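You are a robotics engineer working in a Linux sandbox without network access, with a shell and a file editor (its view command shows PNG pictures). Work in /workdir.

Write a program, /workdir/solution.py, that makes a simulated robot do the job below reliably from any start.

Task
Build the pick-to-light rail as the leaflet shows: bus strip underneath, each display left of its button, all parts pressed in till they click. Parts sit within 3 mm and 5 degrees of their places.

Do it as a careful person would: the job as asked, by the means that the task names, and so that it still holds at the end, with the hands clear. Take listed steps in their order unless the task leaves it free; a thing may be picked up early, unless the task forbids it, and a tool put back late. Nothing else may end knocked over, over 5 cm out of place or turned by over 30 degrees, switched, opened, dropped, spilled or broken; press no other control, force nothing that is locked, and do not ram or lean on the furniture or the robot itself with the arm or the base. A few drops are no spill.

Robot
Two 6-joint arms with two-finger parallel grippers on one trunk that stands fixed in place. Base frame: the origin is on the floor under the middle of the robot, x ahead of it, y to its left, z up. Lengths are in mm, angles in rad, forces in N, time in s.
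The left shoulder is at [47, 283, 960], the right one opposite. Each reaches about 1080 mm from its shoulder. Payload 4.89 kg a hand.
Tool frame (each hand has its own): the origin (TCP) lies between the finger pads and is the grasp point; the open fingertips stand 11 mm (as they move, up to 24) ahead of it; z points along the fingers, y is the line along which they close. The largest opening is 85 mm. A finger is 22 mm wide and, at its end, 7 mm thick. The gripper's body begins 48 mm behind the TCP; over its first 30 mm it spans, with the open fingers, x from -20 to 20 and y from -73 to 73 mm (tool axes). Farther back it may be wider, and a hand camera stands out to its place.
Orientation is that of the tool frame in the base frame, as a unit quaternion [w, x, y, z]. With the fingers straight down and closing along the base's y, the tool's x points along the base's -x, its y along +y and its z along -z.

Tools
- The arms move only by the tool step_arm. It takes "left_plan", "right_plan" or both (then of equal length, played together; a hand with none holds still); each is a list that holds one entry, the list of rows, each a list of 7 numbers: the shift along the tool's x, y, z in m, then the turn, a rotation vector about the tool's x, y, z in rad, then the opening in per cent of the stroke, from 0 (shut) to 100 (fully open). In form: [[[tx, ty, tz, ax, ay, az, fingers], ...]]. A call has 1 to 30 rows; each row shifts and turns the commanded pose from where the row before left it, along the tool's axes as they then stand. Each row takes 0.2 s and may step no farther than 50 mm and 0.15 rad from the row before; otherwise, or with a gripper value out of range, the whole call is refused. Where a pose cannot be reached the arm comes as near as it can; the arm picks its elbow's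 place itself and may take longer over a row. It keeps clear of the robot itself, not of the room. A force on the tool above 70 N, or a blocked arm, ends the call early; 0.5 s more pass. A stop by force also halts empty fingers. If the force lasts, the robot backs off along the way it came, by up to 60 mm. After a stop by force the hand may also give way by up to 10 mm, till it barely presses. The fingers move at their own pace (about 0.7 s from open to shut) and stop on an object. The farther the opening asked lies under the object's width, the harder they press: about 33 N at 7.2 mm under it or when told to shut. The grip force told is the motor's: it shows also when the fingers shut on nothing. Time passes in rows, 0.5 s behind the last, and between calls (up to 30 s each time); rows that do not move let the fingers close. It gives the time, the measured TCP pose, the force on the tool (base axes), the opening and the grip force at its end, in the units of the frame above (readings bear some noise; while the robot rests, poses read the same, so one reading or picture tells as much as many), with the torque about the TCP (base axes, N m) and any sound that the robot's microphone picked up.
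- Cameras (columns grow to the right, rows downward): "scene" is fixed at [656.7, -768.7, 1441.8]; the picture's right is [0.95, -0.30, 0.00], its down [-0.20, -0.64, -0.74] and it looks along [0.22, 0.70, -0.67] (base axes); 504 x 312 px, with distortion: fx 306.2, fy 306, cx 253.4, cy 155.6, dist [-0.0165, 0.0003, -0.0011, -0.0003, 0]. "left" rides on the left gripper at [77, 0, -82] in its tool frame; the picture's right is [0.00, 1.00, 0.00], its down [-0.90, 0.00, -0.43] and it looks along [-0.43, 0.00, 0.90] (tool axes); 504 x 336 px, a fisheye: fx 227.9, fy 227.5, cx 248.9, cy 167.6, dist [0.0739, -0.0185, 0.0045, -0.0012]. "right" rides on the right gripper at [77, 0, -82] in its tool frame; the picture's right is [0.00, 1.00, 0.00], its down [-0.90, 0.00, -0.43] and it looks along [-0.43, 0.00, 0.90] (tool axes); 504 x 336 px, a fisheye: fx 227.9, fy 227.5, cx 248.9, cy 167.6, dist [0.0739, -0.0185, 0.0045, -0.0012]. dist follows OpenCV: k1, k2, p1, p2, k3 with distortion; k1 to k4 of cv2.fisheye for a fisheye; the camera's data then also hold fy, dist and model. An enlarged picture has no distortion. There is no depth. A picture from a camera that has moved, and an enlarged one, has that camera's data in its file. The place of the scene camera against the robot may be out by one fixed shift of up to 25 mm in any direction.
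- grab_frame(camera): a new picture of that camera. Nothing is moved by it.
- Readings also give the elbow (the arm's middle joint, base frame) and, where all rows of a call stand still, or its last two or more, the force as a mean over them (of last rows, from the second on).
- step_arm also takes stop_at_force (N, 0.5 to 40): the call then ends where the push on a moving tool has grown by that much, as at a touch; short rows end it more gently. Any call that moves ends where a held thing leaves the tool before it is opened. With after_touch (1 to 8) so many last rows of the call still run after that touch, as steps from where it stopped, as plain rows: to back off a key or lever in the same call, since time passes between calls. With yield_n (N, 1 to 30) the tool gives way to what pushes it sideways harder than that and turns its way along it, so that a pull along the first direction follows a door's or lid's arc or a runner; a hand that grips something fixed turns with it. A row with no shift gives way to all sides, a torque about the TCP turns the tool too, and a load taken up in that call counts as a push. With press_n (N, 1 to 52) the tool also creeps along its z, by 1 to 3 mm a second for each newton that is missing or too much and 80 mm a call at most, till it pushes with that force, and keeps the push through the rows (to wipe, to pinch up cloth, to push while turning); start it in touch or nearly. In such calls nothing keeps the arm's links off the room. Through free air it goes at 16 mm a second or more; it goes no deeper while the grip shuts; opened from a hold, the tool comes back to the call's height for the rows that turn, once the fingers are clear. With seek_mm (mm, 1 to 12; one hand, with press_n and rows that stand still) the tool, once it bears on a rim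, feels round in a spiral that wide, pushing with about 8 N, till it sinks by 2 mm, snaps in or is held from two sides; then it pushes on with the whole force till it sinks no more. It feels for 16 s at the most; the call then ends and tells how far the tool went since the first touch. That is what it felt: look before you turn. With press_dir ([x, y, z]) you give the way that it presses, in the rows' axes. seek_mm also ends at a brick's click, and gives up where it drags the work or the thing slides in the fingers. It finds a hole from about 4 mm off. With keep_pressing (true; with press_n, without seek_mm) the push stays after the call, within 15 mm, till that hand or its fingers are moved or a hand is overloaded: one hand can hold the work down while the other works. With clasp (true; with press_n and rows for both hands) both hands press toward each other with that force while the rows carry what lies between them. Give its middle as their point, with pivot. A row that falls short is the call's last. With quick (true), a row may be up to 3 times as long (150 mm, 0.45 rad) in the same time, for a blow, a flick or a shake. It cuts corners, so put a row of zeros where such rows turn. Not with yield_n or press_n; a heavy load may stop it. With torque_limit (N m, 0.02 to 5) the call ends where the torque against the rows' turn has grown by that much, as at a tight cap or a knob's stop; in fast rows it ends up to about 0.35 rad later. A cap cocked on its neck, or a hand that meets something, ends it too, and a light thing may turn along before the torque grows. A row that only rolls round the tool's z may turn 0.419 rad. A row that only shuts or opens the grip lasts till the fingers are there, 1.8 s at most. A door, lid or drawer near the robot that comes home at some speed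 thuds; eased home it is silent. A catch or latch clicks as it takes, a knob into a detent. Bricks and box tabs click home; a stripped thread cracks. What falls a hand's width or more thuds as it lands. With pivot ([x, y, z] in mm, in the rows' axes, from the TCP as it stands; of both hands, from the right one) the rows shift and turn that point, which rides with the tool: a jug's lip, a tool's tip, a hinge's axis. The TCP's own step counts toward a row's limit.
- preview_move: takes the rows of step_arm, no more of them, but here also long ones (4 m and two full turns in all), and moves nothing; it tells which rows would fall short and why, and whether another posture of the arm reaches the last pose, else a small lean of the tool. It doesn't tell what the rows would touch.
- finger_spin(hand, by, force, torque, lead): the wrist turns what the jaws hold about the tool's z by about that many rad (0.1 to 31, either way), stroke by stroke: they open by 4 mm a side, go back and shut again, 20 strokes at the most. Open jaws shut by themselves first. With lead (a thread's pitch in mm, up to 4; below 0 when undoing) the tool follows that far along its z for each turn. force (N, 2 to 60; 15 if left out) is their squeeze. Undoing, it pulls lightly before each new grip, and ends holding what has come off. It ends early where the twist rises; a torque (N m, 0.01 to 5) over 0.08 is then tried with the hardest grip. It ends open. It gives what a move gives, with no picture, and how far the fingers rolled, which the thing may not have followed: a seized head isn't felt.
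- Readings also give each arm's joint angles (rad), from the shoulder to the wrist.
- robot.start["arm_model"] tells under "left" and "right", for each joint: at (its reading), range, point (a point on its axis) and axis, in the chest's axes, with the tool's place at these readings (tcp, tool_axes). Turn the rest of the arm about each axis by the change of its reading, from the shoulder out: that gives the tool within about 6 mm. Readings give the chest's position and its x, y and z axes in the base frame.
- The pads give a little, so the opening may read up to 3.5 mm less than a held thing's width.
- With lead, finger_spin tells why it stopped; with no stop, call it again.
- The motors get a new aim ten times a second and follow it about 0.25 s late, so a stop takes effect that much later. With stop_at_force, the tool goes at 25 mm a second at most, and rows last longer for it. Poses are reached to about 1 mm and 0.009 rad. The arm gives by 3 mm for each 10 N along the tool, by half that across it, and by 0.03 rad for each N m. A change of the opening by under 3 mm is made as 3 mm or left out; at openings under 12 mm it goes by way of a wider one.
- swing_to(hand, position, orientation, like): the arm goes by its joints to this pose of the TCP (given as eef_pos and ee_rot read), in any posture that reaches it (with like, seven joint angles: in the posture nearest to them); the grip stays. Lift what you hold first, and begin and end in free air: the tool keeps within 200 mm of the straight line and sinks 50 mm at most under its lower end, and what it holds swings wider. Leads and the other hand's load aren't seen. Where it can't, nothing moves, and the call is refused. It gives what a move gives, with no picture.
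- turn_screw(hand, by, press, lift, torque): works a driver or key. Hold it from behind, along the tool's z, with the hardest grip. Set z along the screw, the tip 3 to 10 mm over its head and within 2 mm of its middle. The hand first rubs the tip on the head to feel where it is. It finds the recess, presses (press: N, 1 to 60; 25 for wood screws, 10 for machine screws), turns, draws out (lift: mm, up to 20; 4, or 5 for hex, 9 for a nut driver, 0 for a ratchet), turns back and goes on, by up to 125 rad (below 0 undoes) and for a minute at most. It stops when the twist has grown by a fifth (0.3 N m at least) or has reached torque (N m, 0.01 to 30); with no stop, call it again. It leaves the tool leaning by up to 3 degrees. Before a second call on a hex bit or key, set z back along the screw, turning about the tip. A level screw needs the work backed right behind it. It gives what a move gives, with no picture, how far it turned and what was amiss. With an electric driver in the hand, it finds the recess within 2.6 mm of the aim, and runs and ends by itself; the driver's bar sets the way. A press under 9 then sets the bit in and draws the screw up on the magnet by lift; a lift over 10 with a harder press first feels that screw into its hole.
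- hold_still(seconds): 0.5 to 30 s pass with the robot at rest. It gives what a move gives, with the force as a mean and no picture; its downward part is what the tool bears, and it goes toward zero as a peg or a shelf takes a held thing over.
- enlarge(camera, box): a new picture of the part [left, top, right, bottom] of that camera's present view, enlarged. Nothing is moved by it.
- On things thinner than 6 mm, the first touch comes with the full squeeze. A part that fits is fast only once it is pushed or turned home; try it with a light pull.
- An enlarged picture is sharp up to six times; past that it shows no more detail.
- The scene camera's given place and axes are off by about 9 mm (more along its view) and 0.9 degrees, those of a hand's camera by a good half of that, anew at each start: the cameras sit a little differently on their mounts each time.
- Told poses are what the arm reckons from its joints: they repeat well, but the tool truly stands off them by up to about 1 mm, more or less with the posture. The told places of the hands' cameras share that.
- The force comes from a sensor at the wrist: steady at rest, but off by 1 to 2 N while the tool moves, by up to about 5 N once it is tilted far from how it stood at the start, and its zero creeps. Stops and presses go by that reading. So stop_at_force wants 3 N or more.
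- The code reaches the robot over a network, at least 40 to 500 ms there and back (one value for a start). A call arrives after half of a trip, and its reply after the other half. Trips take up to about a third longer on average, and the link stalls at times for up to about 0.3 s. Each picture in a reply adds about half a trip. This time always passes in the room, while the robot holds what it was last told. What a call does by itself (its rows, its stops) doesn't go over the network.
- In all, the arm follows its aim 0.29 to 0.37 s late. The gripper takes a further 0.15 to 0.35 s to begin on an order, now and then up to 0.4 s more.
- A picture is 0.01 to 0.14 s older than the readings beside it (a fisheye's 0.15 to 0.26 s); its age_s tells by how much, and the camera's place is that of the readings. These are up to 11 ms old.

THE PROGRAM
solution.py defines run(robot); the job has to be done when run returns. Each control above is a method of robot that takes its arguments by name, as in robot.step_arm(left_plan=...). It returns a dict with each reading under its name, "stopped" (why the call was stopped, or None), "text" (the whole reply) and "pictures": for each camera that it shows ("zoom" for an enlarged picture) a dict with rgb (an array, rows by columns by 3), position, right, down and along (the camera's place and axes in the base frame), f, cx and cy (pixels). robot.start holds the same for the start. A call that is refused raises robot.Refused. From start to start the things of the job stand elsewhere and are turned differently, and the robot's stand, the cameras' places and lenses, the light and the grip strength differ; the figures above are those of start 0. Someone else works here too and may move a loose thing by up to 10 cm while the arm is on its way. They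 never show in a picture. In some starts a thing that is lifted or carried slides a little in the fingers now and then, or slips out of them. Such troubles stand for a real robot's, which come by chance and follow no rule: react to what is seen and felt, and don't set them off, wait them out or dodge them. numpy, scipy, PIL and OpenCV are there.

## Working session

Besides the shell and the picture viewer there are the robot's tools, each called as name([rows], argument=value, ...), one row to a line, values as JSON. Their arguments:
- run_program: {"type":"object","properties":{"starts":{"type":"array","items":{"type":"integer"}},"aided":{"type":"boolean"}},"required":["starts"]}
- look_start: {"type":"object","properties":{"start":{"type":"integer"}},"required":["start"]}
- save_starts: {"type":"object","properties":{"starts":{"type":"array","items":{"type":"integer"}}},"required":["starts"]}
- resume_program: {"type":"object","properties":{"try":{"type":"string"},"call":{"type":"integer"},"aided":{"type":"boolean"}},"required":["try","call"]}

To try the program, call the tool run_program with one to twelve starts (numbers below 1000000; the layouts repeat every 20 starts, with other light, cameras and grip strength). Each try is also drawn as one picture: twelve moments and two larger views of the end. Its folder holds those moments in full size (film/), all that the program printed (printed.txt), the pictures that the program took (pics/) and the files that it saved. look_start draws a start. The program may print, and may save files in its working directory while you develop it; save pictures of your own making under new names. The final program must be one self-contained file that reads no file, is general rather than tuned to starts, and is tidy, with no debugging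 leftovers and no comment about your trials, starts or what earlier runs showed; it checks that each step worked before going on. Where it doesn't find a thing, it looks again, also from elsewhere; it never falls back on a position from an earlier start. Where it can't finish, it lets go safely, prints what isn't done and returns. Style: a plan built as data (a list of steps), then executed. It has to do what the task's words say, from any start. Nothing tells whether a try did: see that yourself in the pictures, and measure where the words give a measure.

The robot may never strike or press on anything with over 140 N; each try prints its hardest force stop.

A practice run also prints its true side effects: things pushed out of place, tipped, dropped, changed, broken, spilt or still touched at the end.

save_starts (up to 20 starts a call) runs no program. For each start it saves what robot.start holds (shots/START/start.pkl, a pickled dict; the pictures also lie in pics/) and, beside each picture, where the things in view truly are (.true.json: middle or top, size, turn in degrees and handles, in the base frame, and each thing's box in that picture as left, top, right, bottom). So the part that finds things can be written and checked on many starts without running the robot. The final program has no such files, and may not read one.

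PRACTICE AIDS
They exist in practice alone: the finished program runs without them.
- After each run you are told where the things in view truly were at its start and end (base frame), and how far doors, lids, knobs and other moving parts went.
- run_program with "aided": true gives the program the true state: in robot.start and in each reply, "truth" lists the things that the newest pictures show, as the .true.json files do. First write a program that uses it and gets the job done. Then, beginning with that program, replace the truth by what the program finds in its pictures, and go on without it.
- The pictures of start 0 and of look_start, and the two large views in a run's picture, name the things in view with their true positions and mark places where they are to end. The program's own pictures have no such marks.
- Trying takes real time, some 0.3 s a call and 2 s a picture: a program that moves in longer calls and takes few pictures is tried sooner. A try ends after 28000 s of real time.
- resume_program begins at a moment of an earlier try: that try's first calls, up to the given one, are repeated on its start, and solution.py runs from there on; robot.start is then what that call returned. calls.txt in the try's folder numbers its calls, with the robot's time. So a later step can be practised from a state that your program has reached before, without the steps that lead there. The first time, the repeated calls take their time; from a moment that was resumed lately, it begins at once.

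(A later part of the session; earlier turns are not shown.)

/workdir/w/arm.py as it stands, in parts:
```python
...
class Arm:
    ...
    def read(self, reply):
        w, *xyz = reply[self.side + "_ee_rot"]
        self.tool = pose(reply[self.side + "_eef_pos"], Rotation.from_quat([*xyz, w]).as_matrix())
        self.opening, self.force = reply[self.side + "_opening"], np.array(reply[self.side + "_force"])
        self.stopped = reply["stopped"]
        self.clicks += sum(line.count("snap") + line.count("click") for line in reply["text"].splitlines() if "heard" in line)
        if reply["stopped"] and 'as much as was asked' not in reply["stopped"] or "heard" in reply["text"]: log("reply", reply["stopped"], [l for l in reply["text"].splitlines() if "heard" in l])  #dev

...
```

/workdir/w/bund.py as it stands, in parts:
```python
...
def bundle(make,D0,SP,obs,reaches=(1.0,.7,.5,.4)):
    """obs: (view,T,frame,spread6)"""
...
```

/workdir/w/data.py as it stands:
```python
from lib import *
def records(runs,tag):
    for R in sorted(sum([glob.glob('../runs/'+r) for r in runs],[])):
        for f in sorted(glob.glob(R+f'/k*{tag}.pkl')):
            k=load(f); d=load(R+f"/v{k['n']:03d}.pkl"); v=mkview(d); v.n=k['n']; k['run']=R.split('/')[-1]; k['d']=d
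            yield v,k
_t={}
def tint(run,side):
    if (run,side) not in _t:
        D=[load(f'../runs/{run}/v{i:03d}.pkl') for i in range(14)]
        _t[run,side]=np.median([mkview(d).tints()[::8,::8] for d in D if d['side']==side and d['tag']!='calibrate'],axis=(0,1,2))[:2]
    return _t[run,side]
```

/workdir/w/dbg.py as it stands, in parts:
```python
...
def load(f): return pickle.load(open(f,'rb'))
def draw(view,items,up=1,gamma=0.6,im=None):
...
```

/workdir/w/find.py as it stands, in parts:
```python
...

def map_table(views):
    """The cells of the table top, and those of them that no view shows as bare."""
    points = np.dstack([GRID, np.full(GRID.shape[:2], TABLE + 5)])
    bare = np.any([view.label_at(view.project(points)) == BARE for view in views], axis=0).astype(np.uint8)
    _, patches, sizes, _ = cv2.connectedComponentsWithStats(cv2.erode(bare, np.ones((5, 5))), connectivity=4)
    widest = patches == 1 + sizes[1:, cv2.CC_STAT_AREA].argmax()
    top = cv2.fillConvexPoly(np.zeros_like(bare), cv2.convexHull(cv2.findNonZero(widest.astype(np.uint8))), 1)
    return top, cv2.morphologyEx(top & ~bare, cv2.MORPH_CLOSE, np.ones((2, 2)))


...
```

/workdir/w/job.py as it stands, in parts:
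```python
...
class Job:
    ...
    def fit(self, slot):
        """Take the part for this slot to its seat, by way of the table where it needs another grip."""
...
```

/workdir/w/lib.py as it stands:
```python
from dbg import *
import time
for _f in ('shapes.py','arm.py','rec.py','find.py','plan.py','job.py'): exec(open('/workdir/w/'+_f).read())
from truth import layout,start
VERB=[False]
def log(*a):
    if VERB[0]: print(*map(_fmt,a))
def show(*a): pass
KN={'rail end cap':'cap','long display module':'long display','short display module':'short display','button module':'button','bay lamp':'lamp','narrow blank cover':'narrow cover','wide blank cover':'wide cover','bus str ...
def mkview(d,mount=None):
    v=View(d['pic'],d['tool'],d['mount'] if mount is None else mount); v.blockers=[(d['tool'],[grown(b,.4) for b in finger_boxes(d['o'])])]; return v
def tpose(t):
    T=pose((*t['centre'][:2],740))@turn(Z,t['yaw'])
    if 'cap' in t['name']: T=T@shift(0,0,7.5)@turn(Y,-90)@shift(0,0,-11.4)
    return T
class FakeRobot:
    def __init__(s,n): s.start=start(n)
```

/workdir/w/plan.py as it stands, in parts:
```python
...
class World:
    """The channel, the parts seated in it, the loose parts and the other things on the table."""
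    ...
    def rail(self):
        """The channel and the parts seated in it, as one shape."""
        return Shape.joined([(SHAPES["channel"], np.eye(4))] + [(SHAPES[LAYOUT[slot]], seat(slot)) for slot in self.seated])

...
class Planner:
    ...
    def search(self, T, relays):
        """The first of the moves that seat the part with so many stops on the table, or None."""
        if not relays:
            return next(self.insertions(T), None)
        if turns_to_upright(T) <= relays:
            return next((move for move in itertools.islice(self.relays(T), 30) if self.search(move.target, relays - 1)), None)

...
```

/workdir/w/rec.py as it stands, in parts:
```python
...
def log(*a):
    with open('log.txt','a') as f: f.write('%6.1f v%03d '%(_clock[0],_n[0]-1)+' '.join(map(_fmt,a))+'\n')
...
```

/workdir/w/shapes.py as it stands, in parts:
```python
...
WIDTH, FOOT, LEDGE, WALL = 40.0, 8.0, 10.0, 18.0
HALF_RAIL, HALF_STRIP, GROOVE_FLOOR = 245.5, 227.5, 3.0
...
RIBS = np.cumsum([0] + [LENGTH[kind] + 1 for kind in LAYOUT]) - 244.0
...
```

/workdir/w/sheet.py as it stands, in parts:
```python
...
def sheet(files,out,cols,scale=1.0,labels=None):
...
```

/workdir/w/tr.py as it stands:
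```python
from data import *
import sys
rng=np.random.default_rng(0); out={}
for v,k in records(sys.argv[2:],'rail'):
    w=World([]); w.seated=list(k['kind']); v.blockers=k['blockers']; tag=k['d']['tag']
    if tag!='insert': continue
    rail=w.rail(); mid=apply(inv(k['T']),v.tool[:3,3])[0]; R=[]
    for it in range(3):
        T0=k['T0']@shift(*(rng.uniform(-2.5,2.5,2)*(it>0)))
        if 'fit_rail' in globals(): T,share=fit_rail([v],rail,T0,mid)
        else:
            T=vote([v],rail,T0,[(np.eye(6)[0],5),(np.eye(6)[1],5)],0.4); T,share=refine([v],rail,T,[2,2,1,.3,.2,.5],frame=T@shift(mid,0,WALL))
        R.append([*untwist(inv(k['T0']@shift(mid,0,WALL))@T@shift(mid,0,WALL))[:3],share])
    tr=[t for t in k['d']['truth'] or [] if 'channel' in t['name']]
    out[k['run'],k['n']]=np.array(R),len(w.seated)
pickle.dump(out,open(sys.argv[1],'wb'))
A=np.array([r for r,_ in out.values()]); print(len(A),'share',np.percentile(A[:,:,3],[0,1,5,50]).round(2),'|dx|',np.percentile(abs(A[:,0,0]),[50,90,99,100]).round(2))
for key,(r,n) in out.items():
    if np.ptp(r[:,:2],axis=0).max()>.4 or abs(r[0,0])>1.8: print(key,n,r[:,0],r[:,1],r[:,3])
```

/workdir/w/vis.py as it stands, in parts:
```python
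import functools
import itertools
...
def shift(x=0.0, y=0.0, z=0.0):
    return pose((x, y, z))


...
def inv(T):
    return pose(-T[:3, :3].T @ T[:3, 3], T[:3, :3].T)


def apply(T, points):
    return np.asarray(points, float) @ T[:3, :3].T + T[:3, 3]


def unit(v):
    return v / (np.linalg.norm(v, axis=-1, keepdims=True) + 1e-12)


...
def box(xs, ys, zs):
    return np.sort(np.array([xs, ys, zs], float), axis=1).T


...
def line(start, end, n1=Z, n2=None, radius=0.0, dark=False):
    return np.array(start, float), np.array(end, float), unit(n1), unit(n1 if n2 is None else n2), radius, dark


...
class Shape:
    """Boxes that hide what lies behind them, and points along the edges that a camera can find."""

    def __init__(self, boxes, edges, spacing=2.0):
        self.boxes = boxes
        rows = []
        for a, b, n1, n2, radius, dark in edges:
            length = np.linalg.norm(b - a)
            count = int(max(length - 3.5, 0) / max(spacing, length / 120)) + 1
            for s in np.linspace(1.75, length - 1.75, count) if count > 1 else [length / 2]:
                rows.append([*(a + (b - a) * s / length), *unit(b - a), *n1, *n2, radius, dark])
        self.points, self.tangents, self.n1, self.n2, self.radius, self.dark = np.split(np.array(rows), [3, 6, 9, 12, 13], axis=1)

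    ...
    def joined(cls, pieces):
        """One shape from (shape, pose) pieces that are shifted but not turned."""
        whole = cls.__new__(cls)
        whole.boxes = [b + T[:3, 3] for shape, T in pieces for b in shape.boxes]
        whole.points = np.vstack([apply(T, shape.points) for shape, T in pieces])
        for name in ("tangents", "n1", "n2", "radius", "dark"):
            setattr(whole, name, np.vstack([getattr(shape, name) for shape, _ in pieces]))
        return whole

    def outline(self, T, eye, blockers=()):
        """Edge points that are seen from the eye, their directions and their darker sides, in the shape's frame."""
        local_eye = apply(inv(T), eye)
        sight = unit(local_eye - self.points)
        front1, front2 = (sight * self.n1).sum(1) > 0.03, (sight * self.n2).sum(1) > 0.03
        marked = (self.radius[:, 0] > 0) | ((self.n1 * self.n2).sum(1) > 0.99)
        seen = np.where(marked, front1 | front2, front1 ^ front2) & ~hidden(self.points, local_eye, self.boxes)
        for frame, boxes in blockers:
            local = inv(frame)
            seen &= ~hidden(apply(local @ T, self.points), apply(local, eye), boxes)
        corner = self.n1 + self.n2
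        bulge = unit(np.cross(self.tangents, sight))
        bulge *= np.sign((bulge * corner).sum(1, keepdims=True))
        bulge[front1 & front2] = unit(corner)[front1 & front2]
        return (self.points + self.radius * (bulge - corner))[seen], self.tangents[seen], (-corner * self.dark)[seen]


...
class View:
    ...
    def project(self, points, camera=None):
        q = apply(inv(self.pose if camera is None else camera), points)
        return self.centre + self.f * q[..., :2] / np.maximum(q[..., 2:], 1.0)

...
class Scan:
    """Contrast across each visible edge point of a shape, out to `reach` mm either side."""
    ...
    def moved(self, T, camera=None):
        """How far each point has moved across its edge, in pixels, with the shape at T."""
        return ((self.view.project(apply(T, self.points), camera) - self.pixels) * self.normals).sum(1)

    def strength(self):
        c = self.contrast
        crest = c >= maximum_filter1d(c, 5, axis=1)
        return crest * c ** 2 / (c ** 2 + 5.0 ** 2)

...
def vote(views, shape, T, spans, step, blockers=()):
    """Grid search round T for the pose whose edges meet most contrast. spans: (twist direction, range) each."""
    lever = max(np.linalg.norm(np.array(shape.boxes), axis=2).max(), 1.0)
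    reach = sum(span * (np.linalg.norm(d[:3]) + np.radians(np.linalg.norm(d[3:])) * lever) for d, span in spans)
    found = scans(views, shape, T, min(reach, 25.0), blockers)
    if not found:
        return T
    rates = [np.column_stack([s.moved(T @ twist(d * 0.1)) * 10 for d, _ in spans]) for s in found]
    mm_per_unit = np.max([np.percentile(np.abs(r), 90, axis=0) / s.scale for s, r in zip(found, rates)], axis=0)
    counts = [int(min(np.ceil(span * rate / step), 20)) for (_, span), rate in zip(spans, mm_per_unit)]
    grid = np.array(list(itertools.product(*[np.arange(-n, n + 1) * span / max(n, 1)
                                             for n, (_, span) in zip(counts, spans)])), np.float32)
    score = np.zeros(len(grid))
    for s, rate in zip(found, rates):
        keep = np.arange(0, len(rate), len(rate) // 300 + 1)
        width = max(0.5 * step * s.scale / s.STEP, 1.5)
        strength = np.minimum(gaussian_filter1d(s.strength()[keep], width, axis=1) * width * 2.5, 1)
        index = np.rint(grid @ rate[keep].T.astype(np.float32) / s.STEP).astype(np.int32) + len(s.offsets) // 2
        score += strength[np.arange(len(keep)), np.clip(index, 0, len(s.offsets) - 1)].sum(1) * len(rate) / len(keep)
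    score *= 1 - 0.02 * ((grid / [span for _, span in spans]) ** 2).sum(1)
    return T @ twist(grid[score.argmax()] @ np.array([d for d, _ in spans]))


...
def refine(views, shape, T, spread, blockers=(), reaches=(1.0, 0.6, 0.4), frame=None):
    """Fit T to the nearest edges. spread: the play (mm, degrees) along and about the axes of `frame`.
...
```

View /workdir/w/x.png

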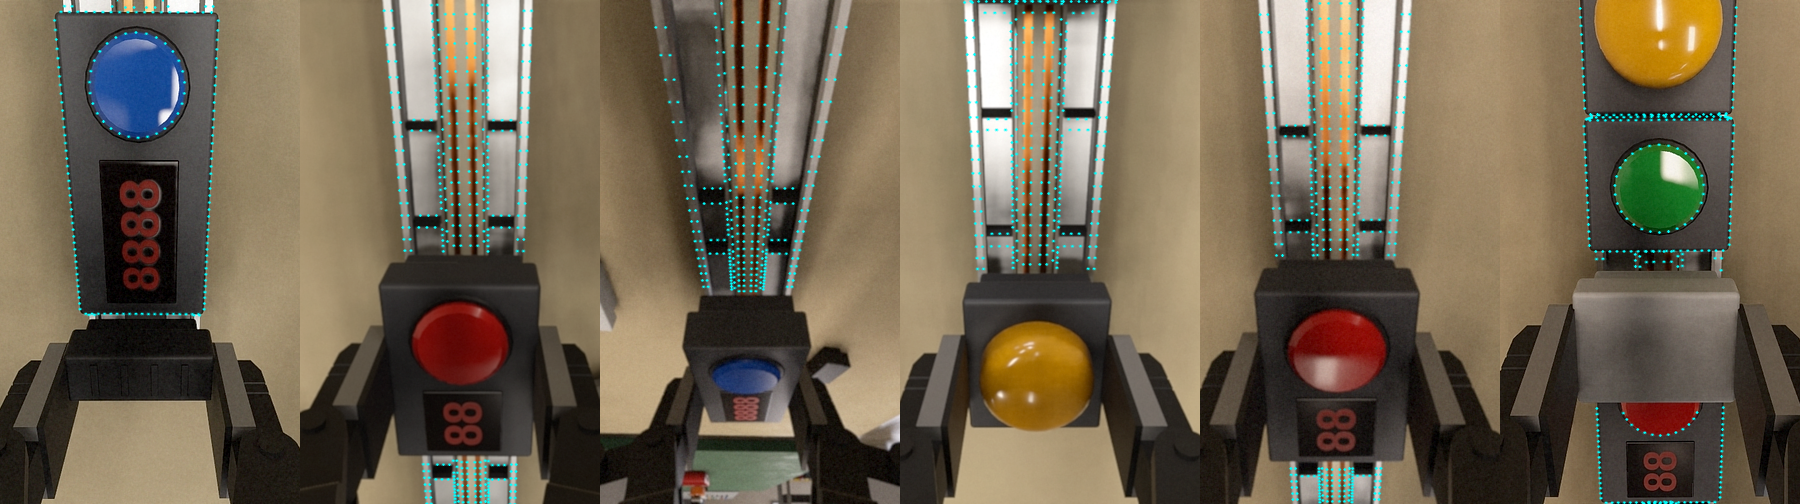

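```bash
cd /workdir/w && cat > t4.py <<'E'
from data import *
from bund import bundle
import bund
def fixed(edges,ref):
    P=[];R=[]
    for (a,b,_,_,r,_),(a0,b0,*_) in zip(edges,ref):
        L=np.linalg.norm(b0-a0); n=int(max(L-3.5,0)/max(2,L/120))+1
        s=np.linspace(1.75,L-1.75,n) if n>1 else np.array([L/2]); P.append(a+(b-a)*s[:,None]/L); R+=[r]*n
    return np.concatenate(P),np.array(R)[:,None]
bund.fixed=fixed
def make(d):
    boxes, edges = [], []
    slopes = [unit(np.array([2.0 * q, 0, 1.3])) for q in (-1, 1)]
    for s in (-1, 1):
        boxes += [box((-HALF_RAIL, HALF_RAIL), (18 * s, 20 * s), (0, WALL - 0.05)),box((-HALF_RAIL, HALF_RAIL), (17 * s, 20 * s), (0, 16))]
        edges += [line((-HALF_RAIL, y * s, WALL), (HALF_RAIL, y * s, WALL)) for y in (17.95, 20)]
        for x in RIBS[1:-1]:
            edges.append(line((x, 8 * s, d['ridge']), (x, 17 * s, d['ridge']), *slopes,dark=True))
            for q, slope in zip((-1, 1), slopes):
                edges += [line((x+d['hs']*q, 8 * s, d['sh']), (x+d['hs']*q, 17 * s, d['sh']), q * X, slope,dark=True),
                          line((x+d['hb']*q, 8 * s, LEDGE), (x+d['hb']*q, 17 * s, LEDGE), q * X,dark=True)]
    return boxes,edges
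R=load('r_new.pkl'); obs=[]; ims=[]
for v,k in records(['018_start[458]','018_start1[57]','017*'],'rail'):
    if len(k['kind'])>4 or (k['n']%2 and len(k['kind'])!=2): continue
    w=World([]); w.seated=list(k['kind']); v.blockers=k['blockers']+[(k['T'],w.rail().boxes[34:])]
    mid=apply(inv(k['T']),v.tool[:3,3])[0]
    obs.append((v,k['T'],k['T']@shift(mid),np.array([1,.5,.3,.1,.1,.1])))
print(len(obs)); obs=obs[::2]
S,Ts,x=bundle(make,dict(ridge=17,hs=1.1,sh=15,hb=1.1),{},obs,reaches=(1.5,1,.7,.5))
print(x[:,0])
for j in range(0,len(obs),max(len(obs)//10,1)):
    v=obs[j][0]; im=draw(v,[(S,Ts[j])],up=3,gamma=.8); P=S.outline(Ts[j],v.eye,v.blockers); P=P[0][P[2].any(1)]; uv=v.project(apply(Ts[j],P)); uv=uv[(abs(uv-252)<200).all(1)]
    if len(uv): c=(uv[np.linalg.norm(uv-(252,150),axis=1).argmin()]*3).astype(int); ims.append(im[c[1]-150:c[1]+150,c[0]-150:c[0]+150])
sheet(ims[:10],'x.png',5)
E
python t4.py
```

```text
55
0.138 {'ridge': 16.85, 'hs': 1.25, 'sh': 14.95, 'hb': 1.25}
0.132 {'ridge': 16.84, 'hs': 1.24, 'sh': 14.95, 'hb': 1.25}
0.13 {'ridge': 16.84, 'hs': 1.24, 'sh': 14.95, 'hb': 1.25}
0.13 {'ridge': 16.84, 'hs': 1.24, 'sh': 14.96, 'hb': 1.25}
[-0.01  0.22 -0.03  0.03 -0.06 -0.    0.01  0.16 -0.   -0.01 -0.14  0.01  0.01 -0.12 -0.    0.01  0.09 -0.01  0.04 -0.01  0.38 -0.    0.02  0.1   0.01  0.01  0.48 -0.04]
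```

View /workdir/w/x.png

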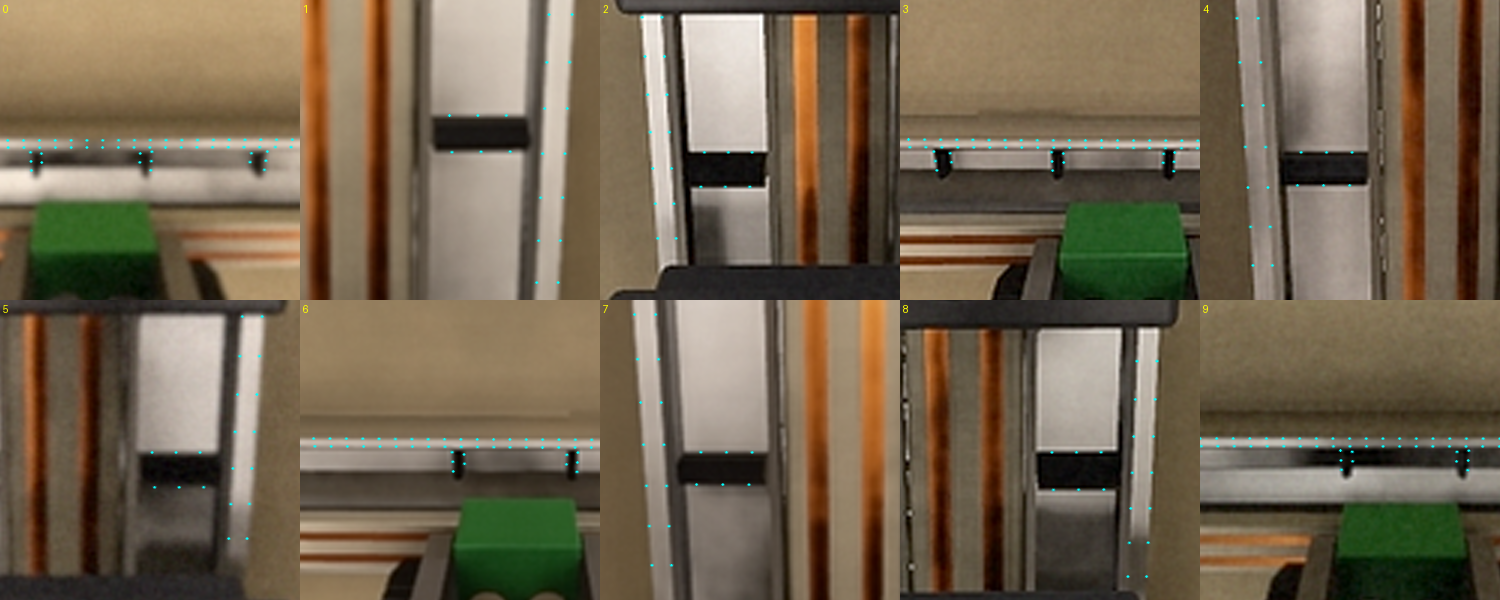

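```bash
cd /workdir/w && cat > t5.py <<'E'
from data import *
for run,n in (('018_start1',36),('018_start9',45),('017_start7',28)):
    k=load(f'../runs/{run}/k{n:03d}rail.pkl'); v=mkview(load(f'../runs/{run}/v{n:03d}.pkl')); v.blockers=k['blockers']
    w=World([]); w.seated=list(k['kind']); rail=w.rail(); T=k['T']; mid=apply(inv(k['T']),v.tool[:3,3])[0]
    s=Scan(v,rail,T,10); rate=s.moved(T@shift(.1))*10; cross=abs(rate)>.5*s.scale
    print(run,n,len(rate),cross.sum(),'truth',[t['centre'] for t in k['d']['truth'] if 'channel' in t['name']],T[:2,3])
    width=max(0.5*.4*s.scale/.5,1.5); st=np.minimum(gaussian_filter1d(s.strength(),width,axis=1)*width*2.5,1)
    dx=np.arange(-6,6.1,.4)
    print(np.array([st[np.arange(len(rate)),np.clip(np.rint(d*rate/.5).astype(int)+len(s.offsets)//2,0,len(s.offsets)-1)][cross].sum() for d in dx]).round().astype(int))
    print(np.array([refine([v],rail,T@shift(d),[2,2,1,.3,.2,.5],frame=T@shift(mid,0,WALL))[1] for d in dx[::2]]))
E
python t5.py
```

```text
Traceback (most recent call last):
  File "/workdir/w/t5.py", line 6, in <module>
    print(run,n,len(rate),cross.sum(),'truth',[t['centre'] for t in k['d']['truth'] if 'channel' in t['name']],T[:2,3])
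                                                                    ~^^^^^
KeyError: 'd'
```

```bash
cd /workdir/w && sed -i "s/v=mkview(load(f'..\/runs\/{run}\/v{n:03d}.pkl'));/k['d']=load(f'..\/runs\/{run}\/v{n:03d}.pkl'); v=mkview(k['d']);/" t5.py && python t5.py
```

```text
018_start1 36 304 30 truth [[790.0, -46.0, 749.0]] [789.85 -49.  ]
[ 2  1  0  0  0  0  5 18 10  1  6  3  0  1  0  1  1  0  0  1  4  2  1  1  0  0  0  0  0  0  0]
[0.8  0.81 0.8  0.87 0.87 0.87 0.8  0.78 0.77 0.77 0.73 0.73 0.68 0.7  0.69 0.7 ]
018_start9 45 376 36 truth [[826.0, 3.0, 749.0]] [826.16   2.22]
[ 1  2  0  0  0  0  0  1  1  1  1  1  1  1 14 29 17  5  3  1  1  0  0  1  2  2  2  0  0  0  1]
[0.74 0.73 0.75 0.76 0.75 0.75 0.85 0.84 0.85 0.85 0.82 0.78 0.78 0.77 0.76 0.76]
017_start7 28 368 30 truth [[820.0, 266.0, 749.0]] [820.81 266.04]
[ 2  1  0  0  0  0  0  0  0  0  0  0  2  2  8 20 12  7  3  2  2  2  1  2  2  2  2  1  1  1  1]
[0.78 0.8  0.79 0.8  0.8  0.83 0.88 0.88 0.88 0.87 0.83 0.8  0.81 0.81 0.79 0.8 ]
```

```bash
cd /workdir/w && python - <<'E'
s=open('vis.py').read()
s=s.replace("np.percentile(np.abs(r), 90, axis=0)","np.percentile(np.abs(r), 99, axis=0)")
s=s.replace("len(rate) // 300 + 1","len(rate) // 500 + 1")
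s=s.replace('''    def outline(self''','''    def crosswise(self):
        """The same shape without its edges along x."""
        part = copy.copy(self)
        for name in self.COLUMNS:
            setattr(part, name, getattr(self, name)[np.abs(self.tangents[:, 0]) < 0.8])
        return part

    def outline(self''')
s=s.replace('''can find."""

    def __init__(self, boxes''','''can find."""
    COLUMNS = "points", "tangents", "n1", "n2", "radius", "dark"

    def __init__(self, boxes''')
s=s.replace('''for name in ("tangents", "n1", "n2", "radius", "dark"):''','''for name in cls.COLUMNS[1:]:''')
s=s.replace("import functools","import copy\nimport functools")
open('vis.py','w').write(s)
s=open('find.py').read()
s=s.replace('''def map_table(''','''def fit_rail(views, rail, T, x):
    """Refit the rail near this place along it: its pose, and the share found of its edges, lengthwise or crosswise."""
    T = vote(views, rail, T, [(np.r_[X, 0, 0, 0], 7), (np.r_[Y, 0, 0, 0], 7)], 0.4)
    T, share = refine(views, rail, T, [2, 2, 1, 0.3, 0.2, 0.5], frame=T @ shift(x, 0, WALL))
    return T, min(share, refine(views, rail.crosswise(), T, np.zeros(6), reaches=[0.5])[1])


def map_table(''')
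open('find.py','w').write(s)
s=open('tr.py').read()
s=s.replace("    tr=[t","    for sh in (rng.uniform(15,80)*rng.choice([-1,1]),): F.append(fit_rail([v],rail,k['T0']@shift(sh),mid)[1])\n    tr=[t").replace("out={}","out={}; F=[]")
s=s.replace("rng.uniform(-2.5,2.5,2)","rng.uniform(-3,3,2)").replace("abs(r[0,0])>1.8","abs(r[0,0])>2.2 or r[:,3].min()<.45")
s+="print('false',np.percentile(F,[50,75,90,95,100]).round(2))\n"
open('tr.py','w').write(s)
E
python tr.py r_new.pkl '017*' '018*'
```

```text
143 share [0.4  0.43 0.53 0.82] |dx| [0.51 1.47 2.97 5.84]
('017_start0', 120) 10 [1.24 1.46 1.01] [-0.39 -0.4  -0.38] [0.52 0.53 0.42]
('017_start11', 60) 9 [-0.57 -0.62 -0.41] [1.14 1.14 2.27] [0.77 0.76 0.66]
('017_start2', 88) 10 [1.52 1.52 2.3 ] [0.24 0.24 0.25] [0.79 0.79 0.55]
('018_start1', 36) 4 [-3.5 -3.5 -3.5] [-0.48 -0.48 -0.48] [0.87 0.87 0.87]
('018_start1', 52) 7 [-5.84 -4.45 -4.45] [0.26 0.24 0.24] [0.7  0.98 0.98]
('018_start5', 62) 10 [0.72 0.71 0.7 ] [0.02 0.02 0.02] [0.42 0.42 0.42]
('018_start8', 69) 9 [-1.28 -2.81 -1.28] [-0.   -0.06 -0.05] [0.59 0.56 0.59]
('018_start8', 73) 10 [0.77 0.77 0.79] [ 0.11  0.09 -0.34] [0.73 0.73 0.52]
('018_start8', 77) 11 [-0.27  0.39 -0.27] [0.95 0.97 0.95] [0.48 0.54 0.48]
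('018_start8', 82) 12 [-2.24 -2.22 -2.21] [-1.97 -1.82 -1.82] [0.7  0.72 0.72]
('018_start9', 57) 6 [ 0.65 -0.18  0.37] [1.67 1.71 1.68] [0.44 0.79 0.53]
('018_start9', 87) 12 [ 0.25 -2.    0.27] [-0.13 -0.15 -0.13] [0.55 0.4  0.55]
false [0.29 0.34 0.41 0.46 0.6 ]
```

```bash
cd /workdir/w && python - <<'E'
s=open('find.py').read()
old=s[s.index('def fit_rail'):s.index('def map_table')]
new='''def fit_rail(views, rail, T, x):
    """Refit the rail near this place along it: its pose, and the share found of its edges, lengthwise or crosswise."""
    voted, fits = vote(views, rail, T, [(np.r_[X, 0, 0, 0], 7), (np.r_[Y, 0, 0, 0], 7)], 0.4), []
    for along in (0, 0.8, -0.8, 1.6, -1.6, 2.4, -2.4):
        T, share = refine(views, rail, voted @ shift(along), [2, 2, 1, 0.3, 0.2, 0.5], frame=voted @ shift(x, 0, WALL))
        fits.append((T, share, refine(views, rail.crosswise(), T, np.zeros(6), reaches=[0.5])[1]))
    T, *shares = max(fits, key=lambda fit: fit[1] + fit[2])
    return T, min(shares)


'''
s=s.replace(old,new)
open('find.py','w').write(s)
E
time python tr.py r_new.pkl '017*' '018*'
```

```text
143 share [0.42 0.52 0.55 0.82] |dx| [0.5  1.47 3.2  4.45]
('017_start11', 56) 8 [1.04 0.53 0.52] [-0.04 -0.07 -0.07] [0.59 0.53 0.53]
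('017_start11', 60) 9 [-0.57 -0.56 -0.41] [1.14 1.14 2.27] [0.77 0.78 0.66]
('018_start1', 36) 4 [-3.5 -3.5 -3.5] [-0.48 -0.48 -0.48] [0.87 0.87 0.87]
('018_start1', 52) 7 [-4.45 -4.45 -4.45] [0.24 0.24 0.24] [0.98 0.98 0.98]
('018_start15', 54) 8 [-0.18 -0.18 -1.19] [-0.77 -0.77 -0.78] [0.65 0.66 0.64]
('018_start5', 62) 10 [0.89 0.89 0.82] [0.02 0.02 0.02] [0.43 0.43 0.42]
('018_start5', 73) 12 [-2.78 -2.69 -2.76] [-0.79 -0.79 -0.79] [0.65 0.61 0.63]
('018_start5', 75) 12 [-1.98 -2.07 -2.76] [0.15 0.15 0.15] [0.62 0.62 0.65]
('018_start8', 73) 10 [0.77 0.77 1.61] [ 0.11  0.09 -0.47] [0.73 0.73 0.57]
('018_start8', 82) 12 [-2.24 -2.22 -2.35] [-1.97 -1.82 -1.82] [0.7  0.72 0.75]
false [0.31 0.36 0.43 0.48 0.6 ]
real	7m13.714s
user	8m1.443s
sys	0m1.228s
```

```bash
cd /workdir/w && cat > t5.py <<'E'
from data import *
ims=[]
for run,n in (('018_start5',73),('018_start5',62),('018_start8',73),('017_start11',56)):
    k=load(f'../runs/{run}/k{n:03d}rail.pkl'); v=mkview(load(f'../runs/{run}/v{n:03d}.pkl')); v.blockers=k['blockers']
    w=World([]); w.seated=list(k['kind']); mid=apply(inv(k['T']),v.tool[:3,3])[0]
    T,sh=fit_rail([v],w.rail(),k['T0'],mid); im=draw(v,[(w.rail(),T)],up=2,gamma=.6); ims.append(im[:,290:730])
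cv2.imwrite('x.png',np.hstack(ims)[...,::-1])
E
python t5.py
```

```text
(no output)
```

View /workdir/w/x.png

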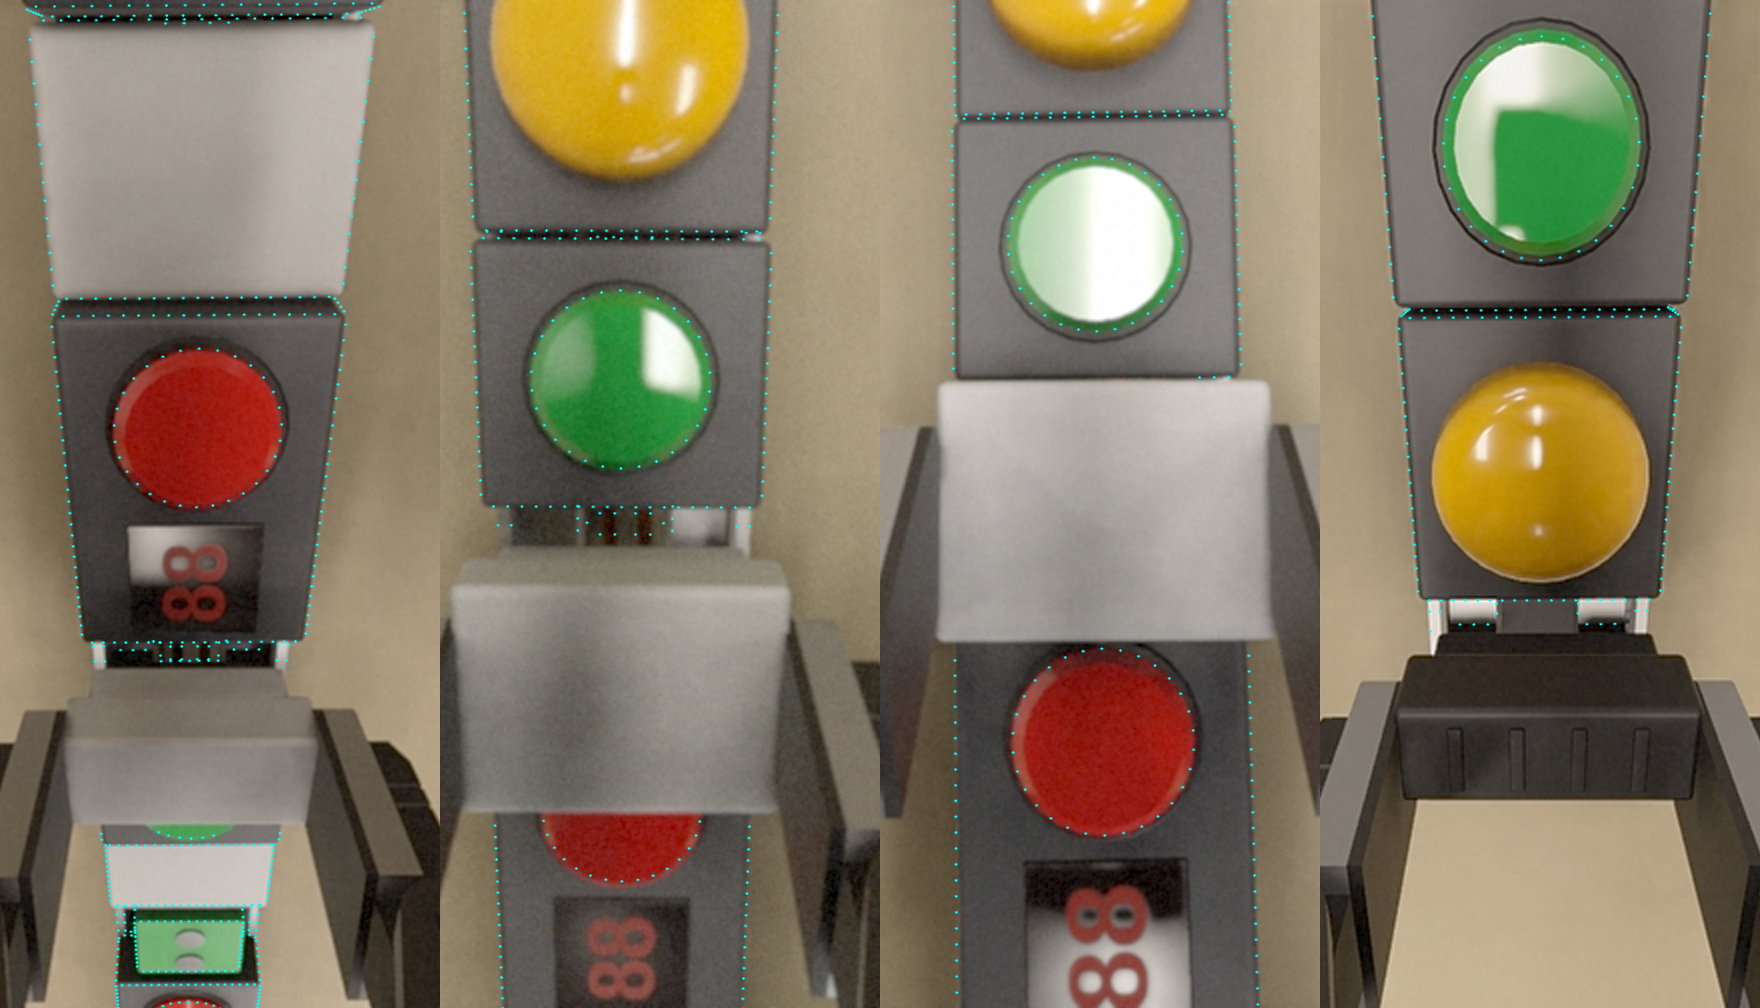

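```bash
cd /workdir && python - <<'E'
import re,glob,collections,numpy as np
C=collections.defaultdict(list); S=collections.defaultdict(list)
for f in sorted(glob.glob('runs/01[78]*/log.txt')):
    kind=None; seq=[]
    for l in open(f):
        w=l.split()
        if len(w)<3: continue
        if w[2]=='move':
            if seq: C[kind].append((f[5:17],seq)); seq=[]
            kind=re.search(r'move ([a-z ]+) \d',l).group(1)
        n=[float(x) for x in re.findall(r'-?\d+\.\d+',l)]
        if w[2]=='touch': seq.append(f't{n[3]:.1f}')
        if w[2]=='press': seq.append(f'p{w[3]}:{w[4]}@{n[6]:.1f}')
        if w[2]=='pushed': seq.append(f'F:{w[3]}@{n[1]:.1f}')
        if w[2]=='push': seq.append(f'ft{n[1]:.1f}')
        if w[2]=='seat': S[kind].append(n[1])
    if seq: C[kind].append((f[5:17],seq))
for k,v in C.items():
    odd=[(r,' '.join(s)) for r,s in v if not(len(s)==2 and (':1' in s[1] or k=='strip'))]
    print(k,len(v),'touch',np.percentile([float(s[0][1:]) for r,s in v],[0,50,100]),'seat share',np.percentile(S[k],[0,10,50]))
    for o in odd[:(7 if k=='narrow cover' else 99)]: print('   ',*o)
E
```

```text
strip 11 touch [-0.2  0.2  2.1] seat share [0.88 0.89 0.92]
long display 11 touch [4.1 5.1 5.4] seat share [0.91  0.931 0.965]
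    018_start4/l t4.1 p25:0@0.7 p40:0@-0.1 ft2.0 F:1@0.4
short display 22 touch [4.8  5.35 6.4 ] seat share [0.46  0.523 0.91 ]
    018_start1/l t5.0 p25:0@0.6 p40:0@-3.2 ft4.6 F:1@0.7
    018_start1/l t6.4 p25:0@1.6 p40:0@-4.2 ft3.0 F:0@3.0
lamp 11 touch [0.4 1.  5.4] seat share [0.83 0.85 0.94]
button 22 touch [4.8 5.3 6. ] seat share [0.44  0.861 0.915]
cap 22 touch [ 0.4  1.1 13.9] seat share [0.83 1.   1.  ]
wide cover 22 touch [ 0.8  2.  13.6] seat share [0.64  0.793 0.99 ]
    018_start8/l t5.6 p25:0@5.4 p40:1@-0.6
narrow cover 21 touch [ 2.2 12.7 15.1] seat share [0.42 0.59 0.79]
    017_start0/l t5.6 p25:0@4.2 p40:0@-0.8 ft2.3 F:1@1.3
    017_start0/l t15.1 p25:0@6.8 ft2.2 F:1@1.2
    017_start11/ t11.8 p25:0@10.8 ft1.8 F:1@0.6
    017_start11/ t12.8 p25:0@10.2 ft2.4 F:1@1.3
    017_start2/l t12.8 p25:0@12.0 ft2.0 F:1@1.0
    017_start2/l t12.1 p25:0@9.9 ft2.2 F:1@1.0
    018_start1/l t13.1 p25:0@11.7 ft2.4 F:1@1.5
```

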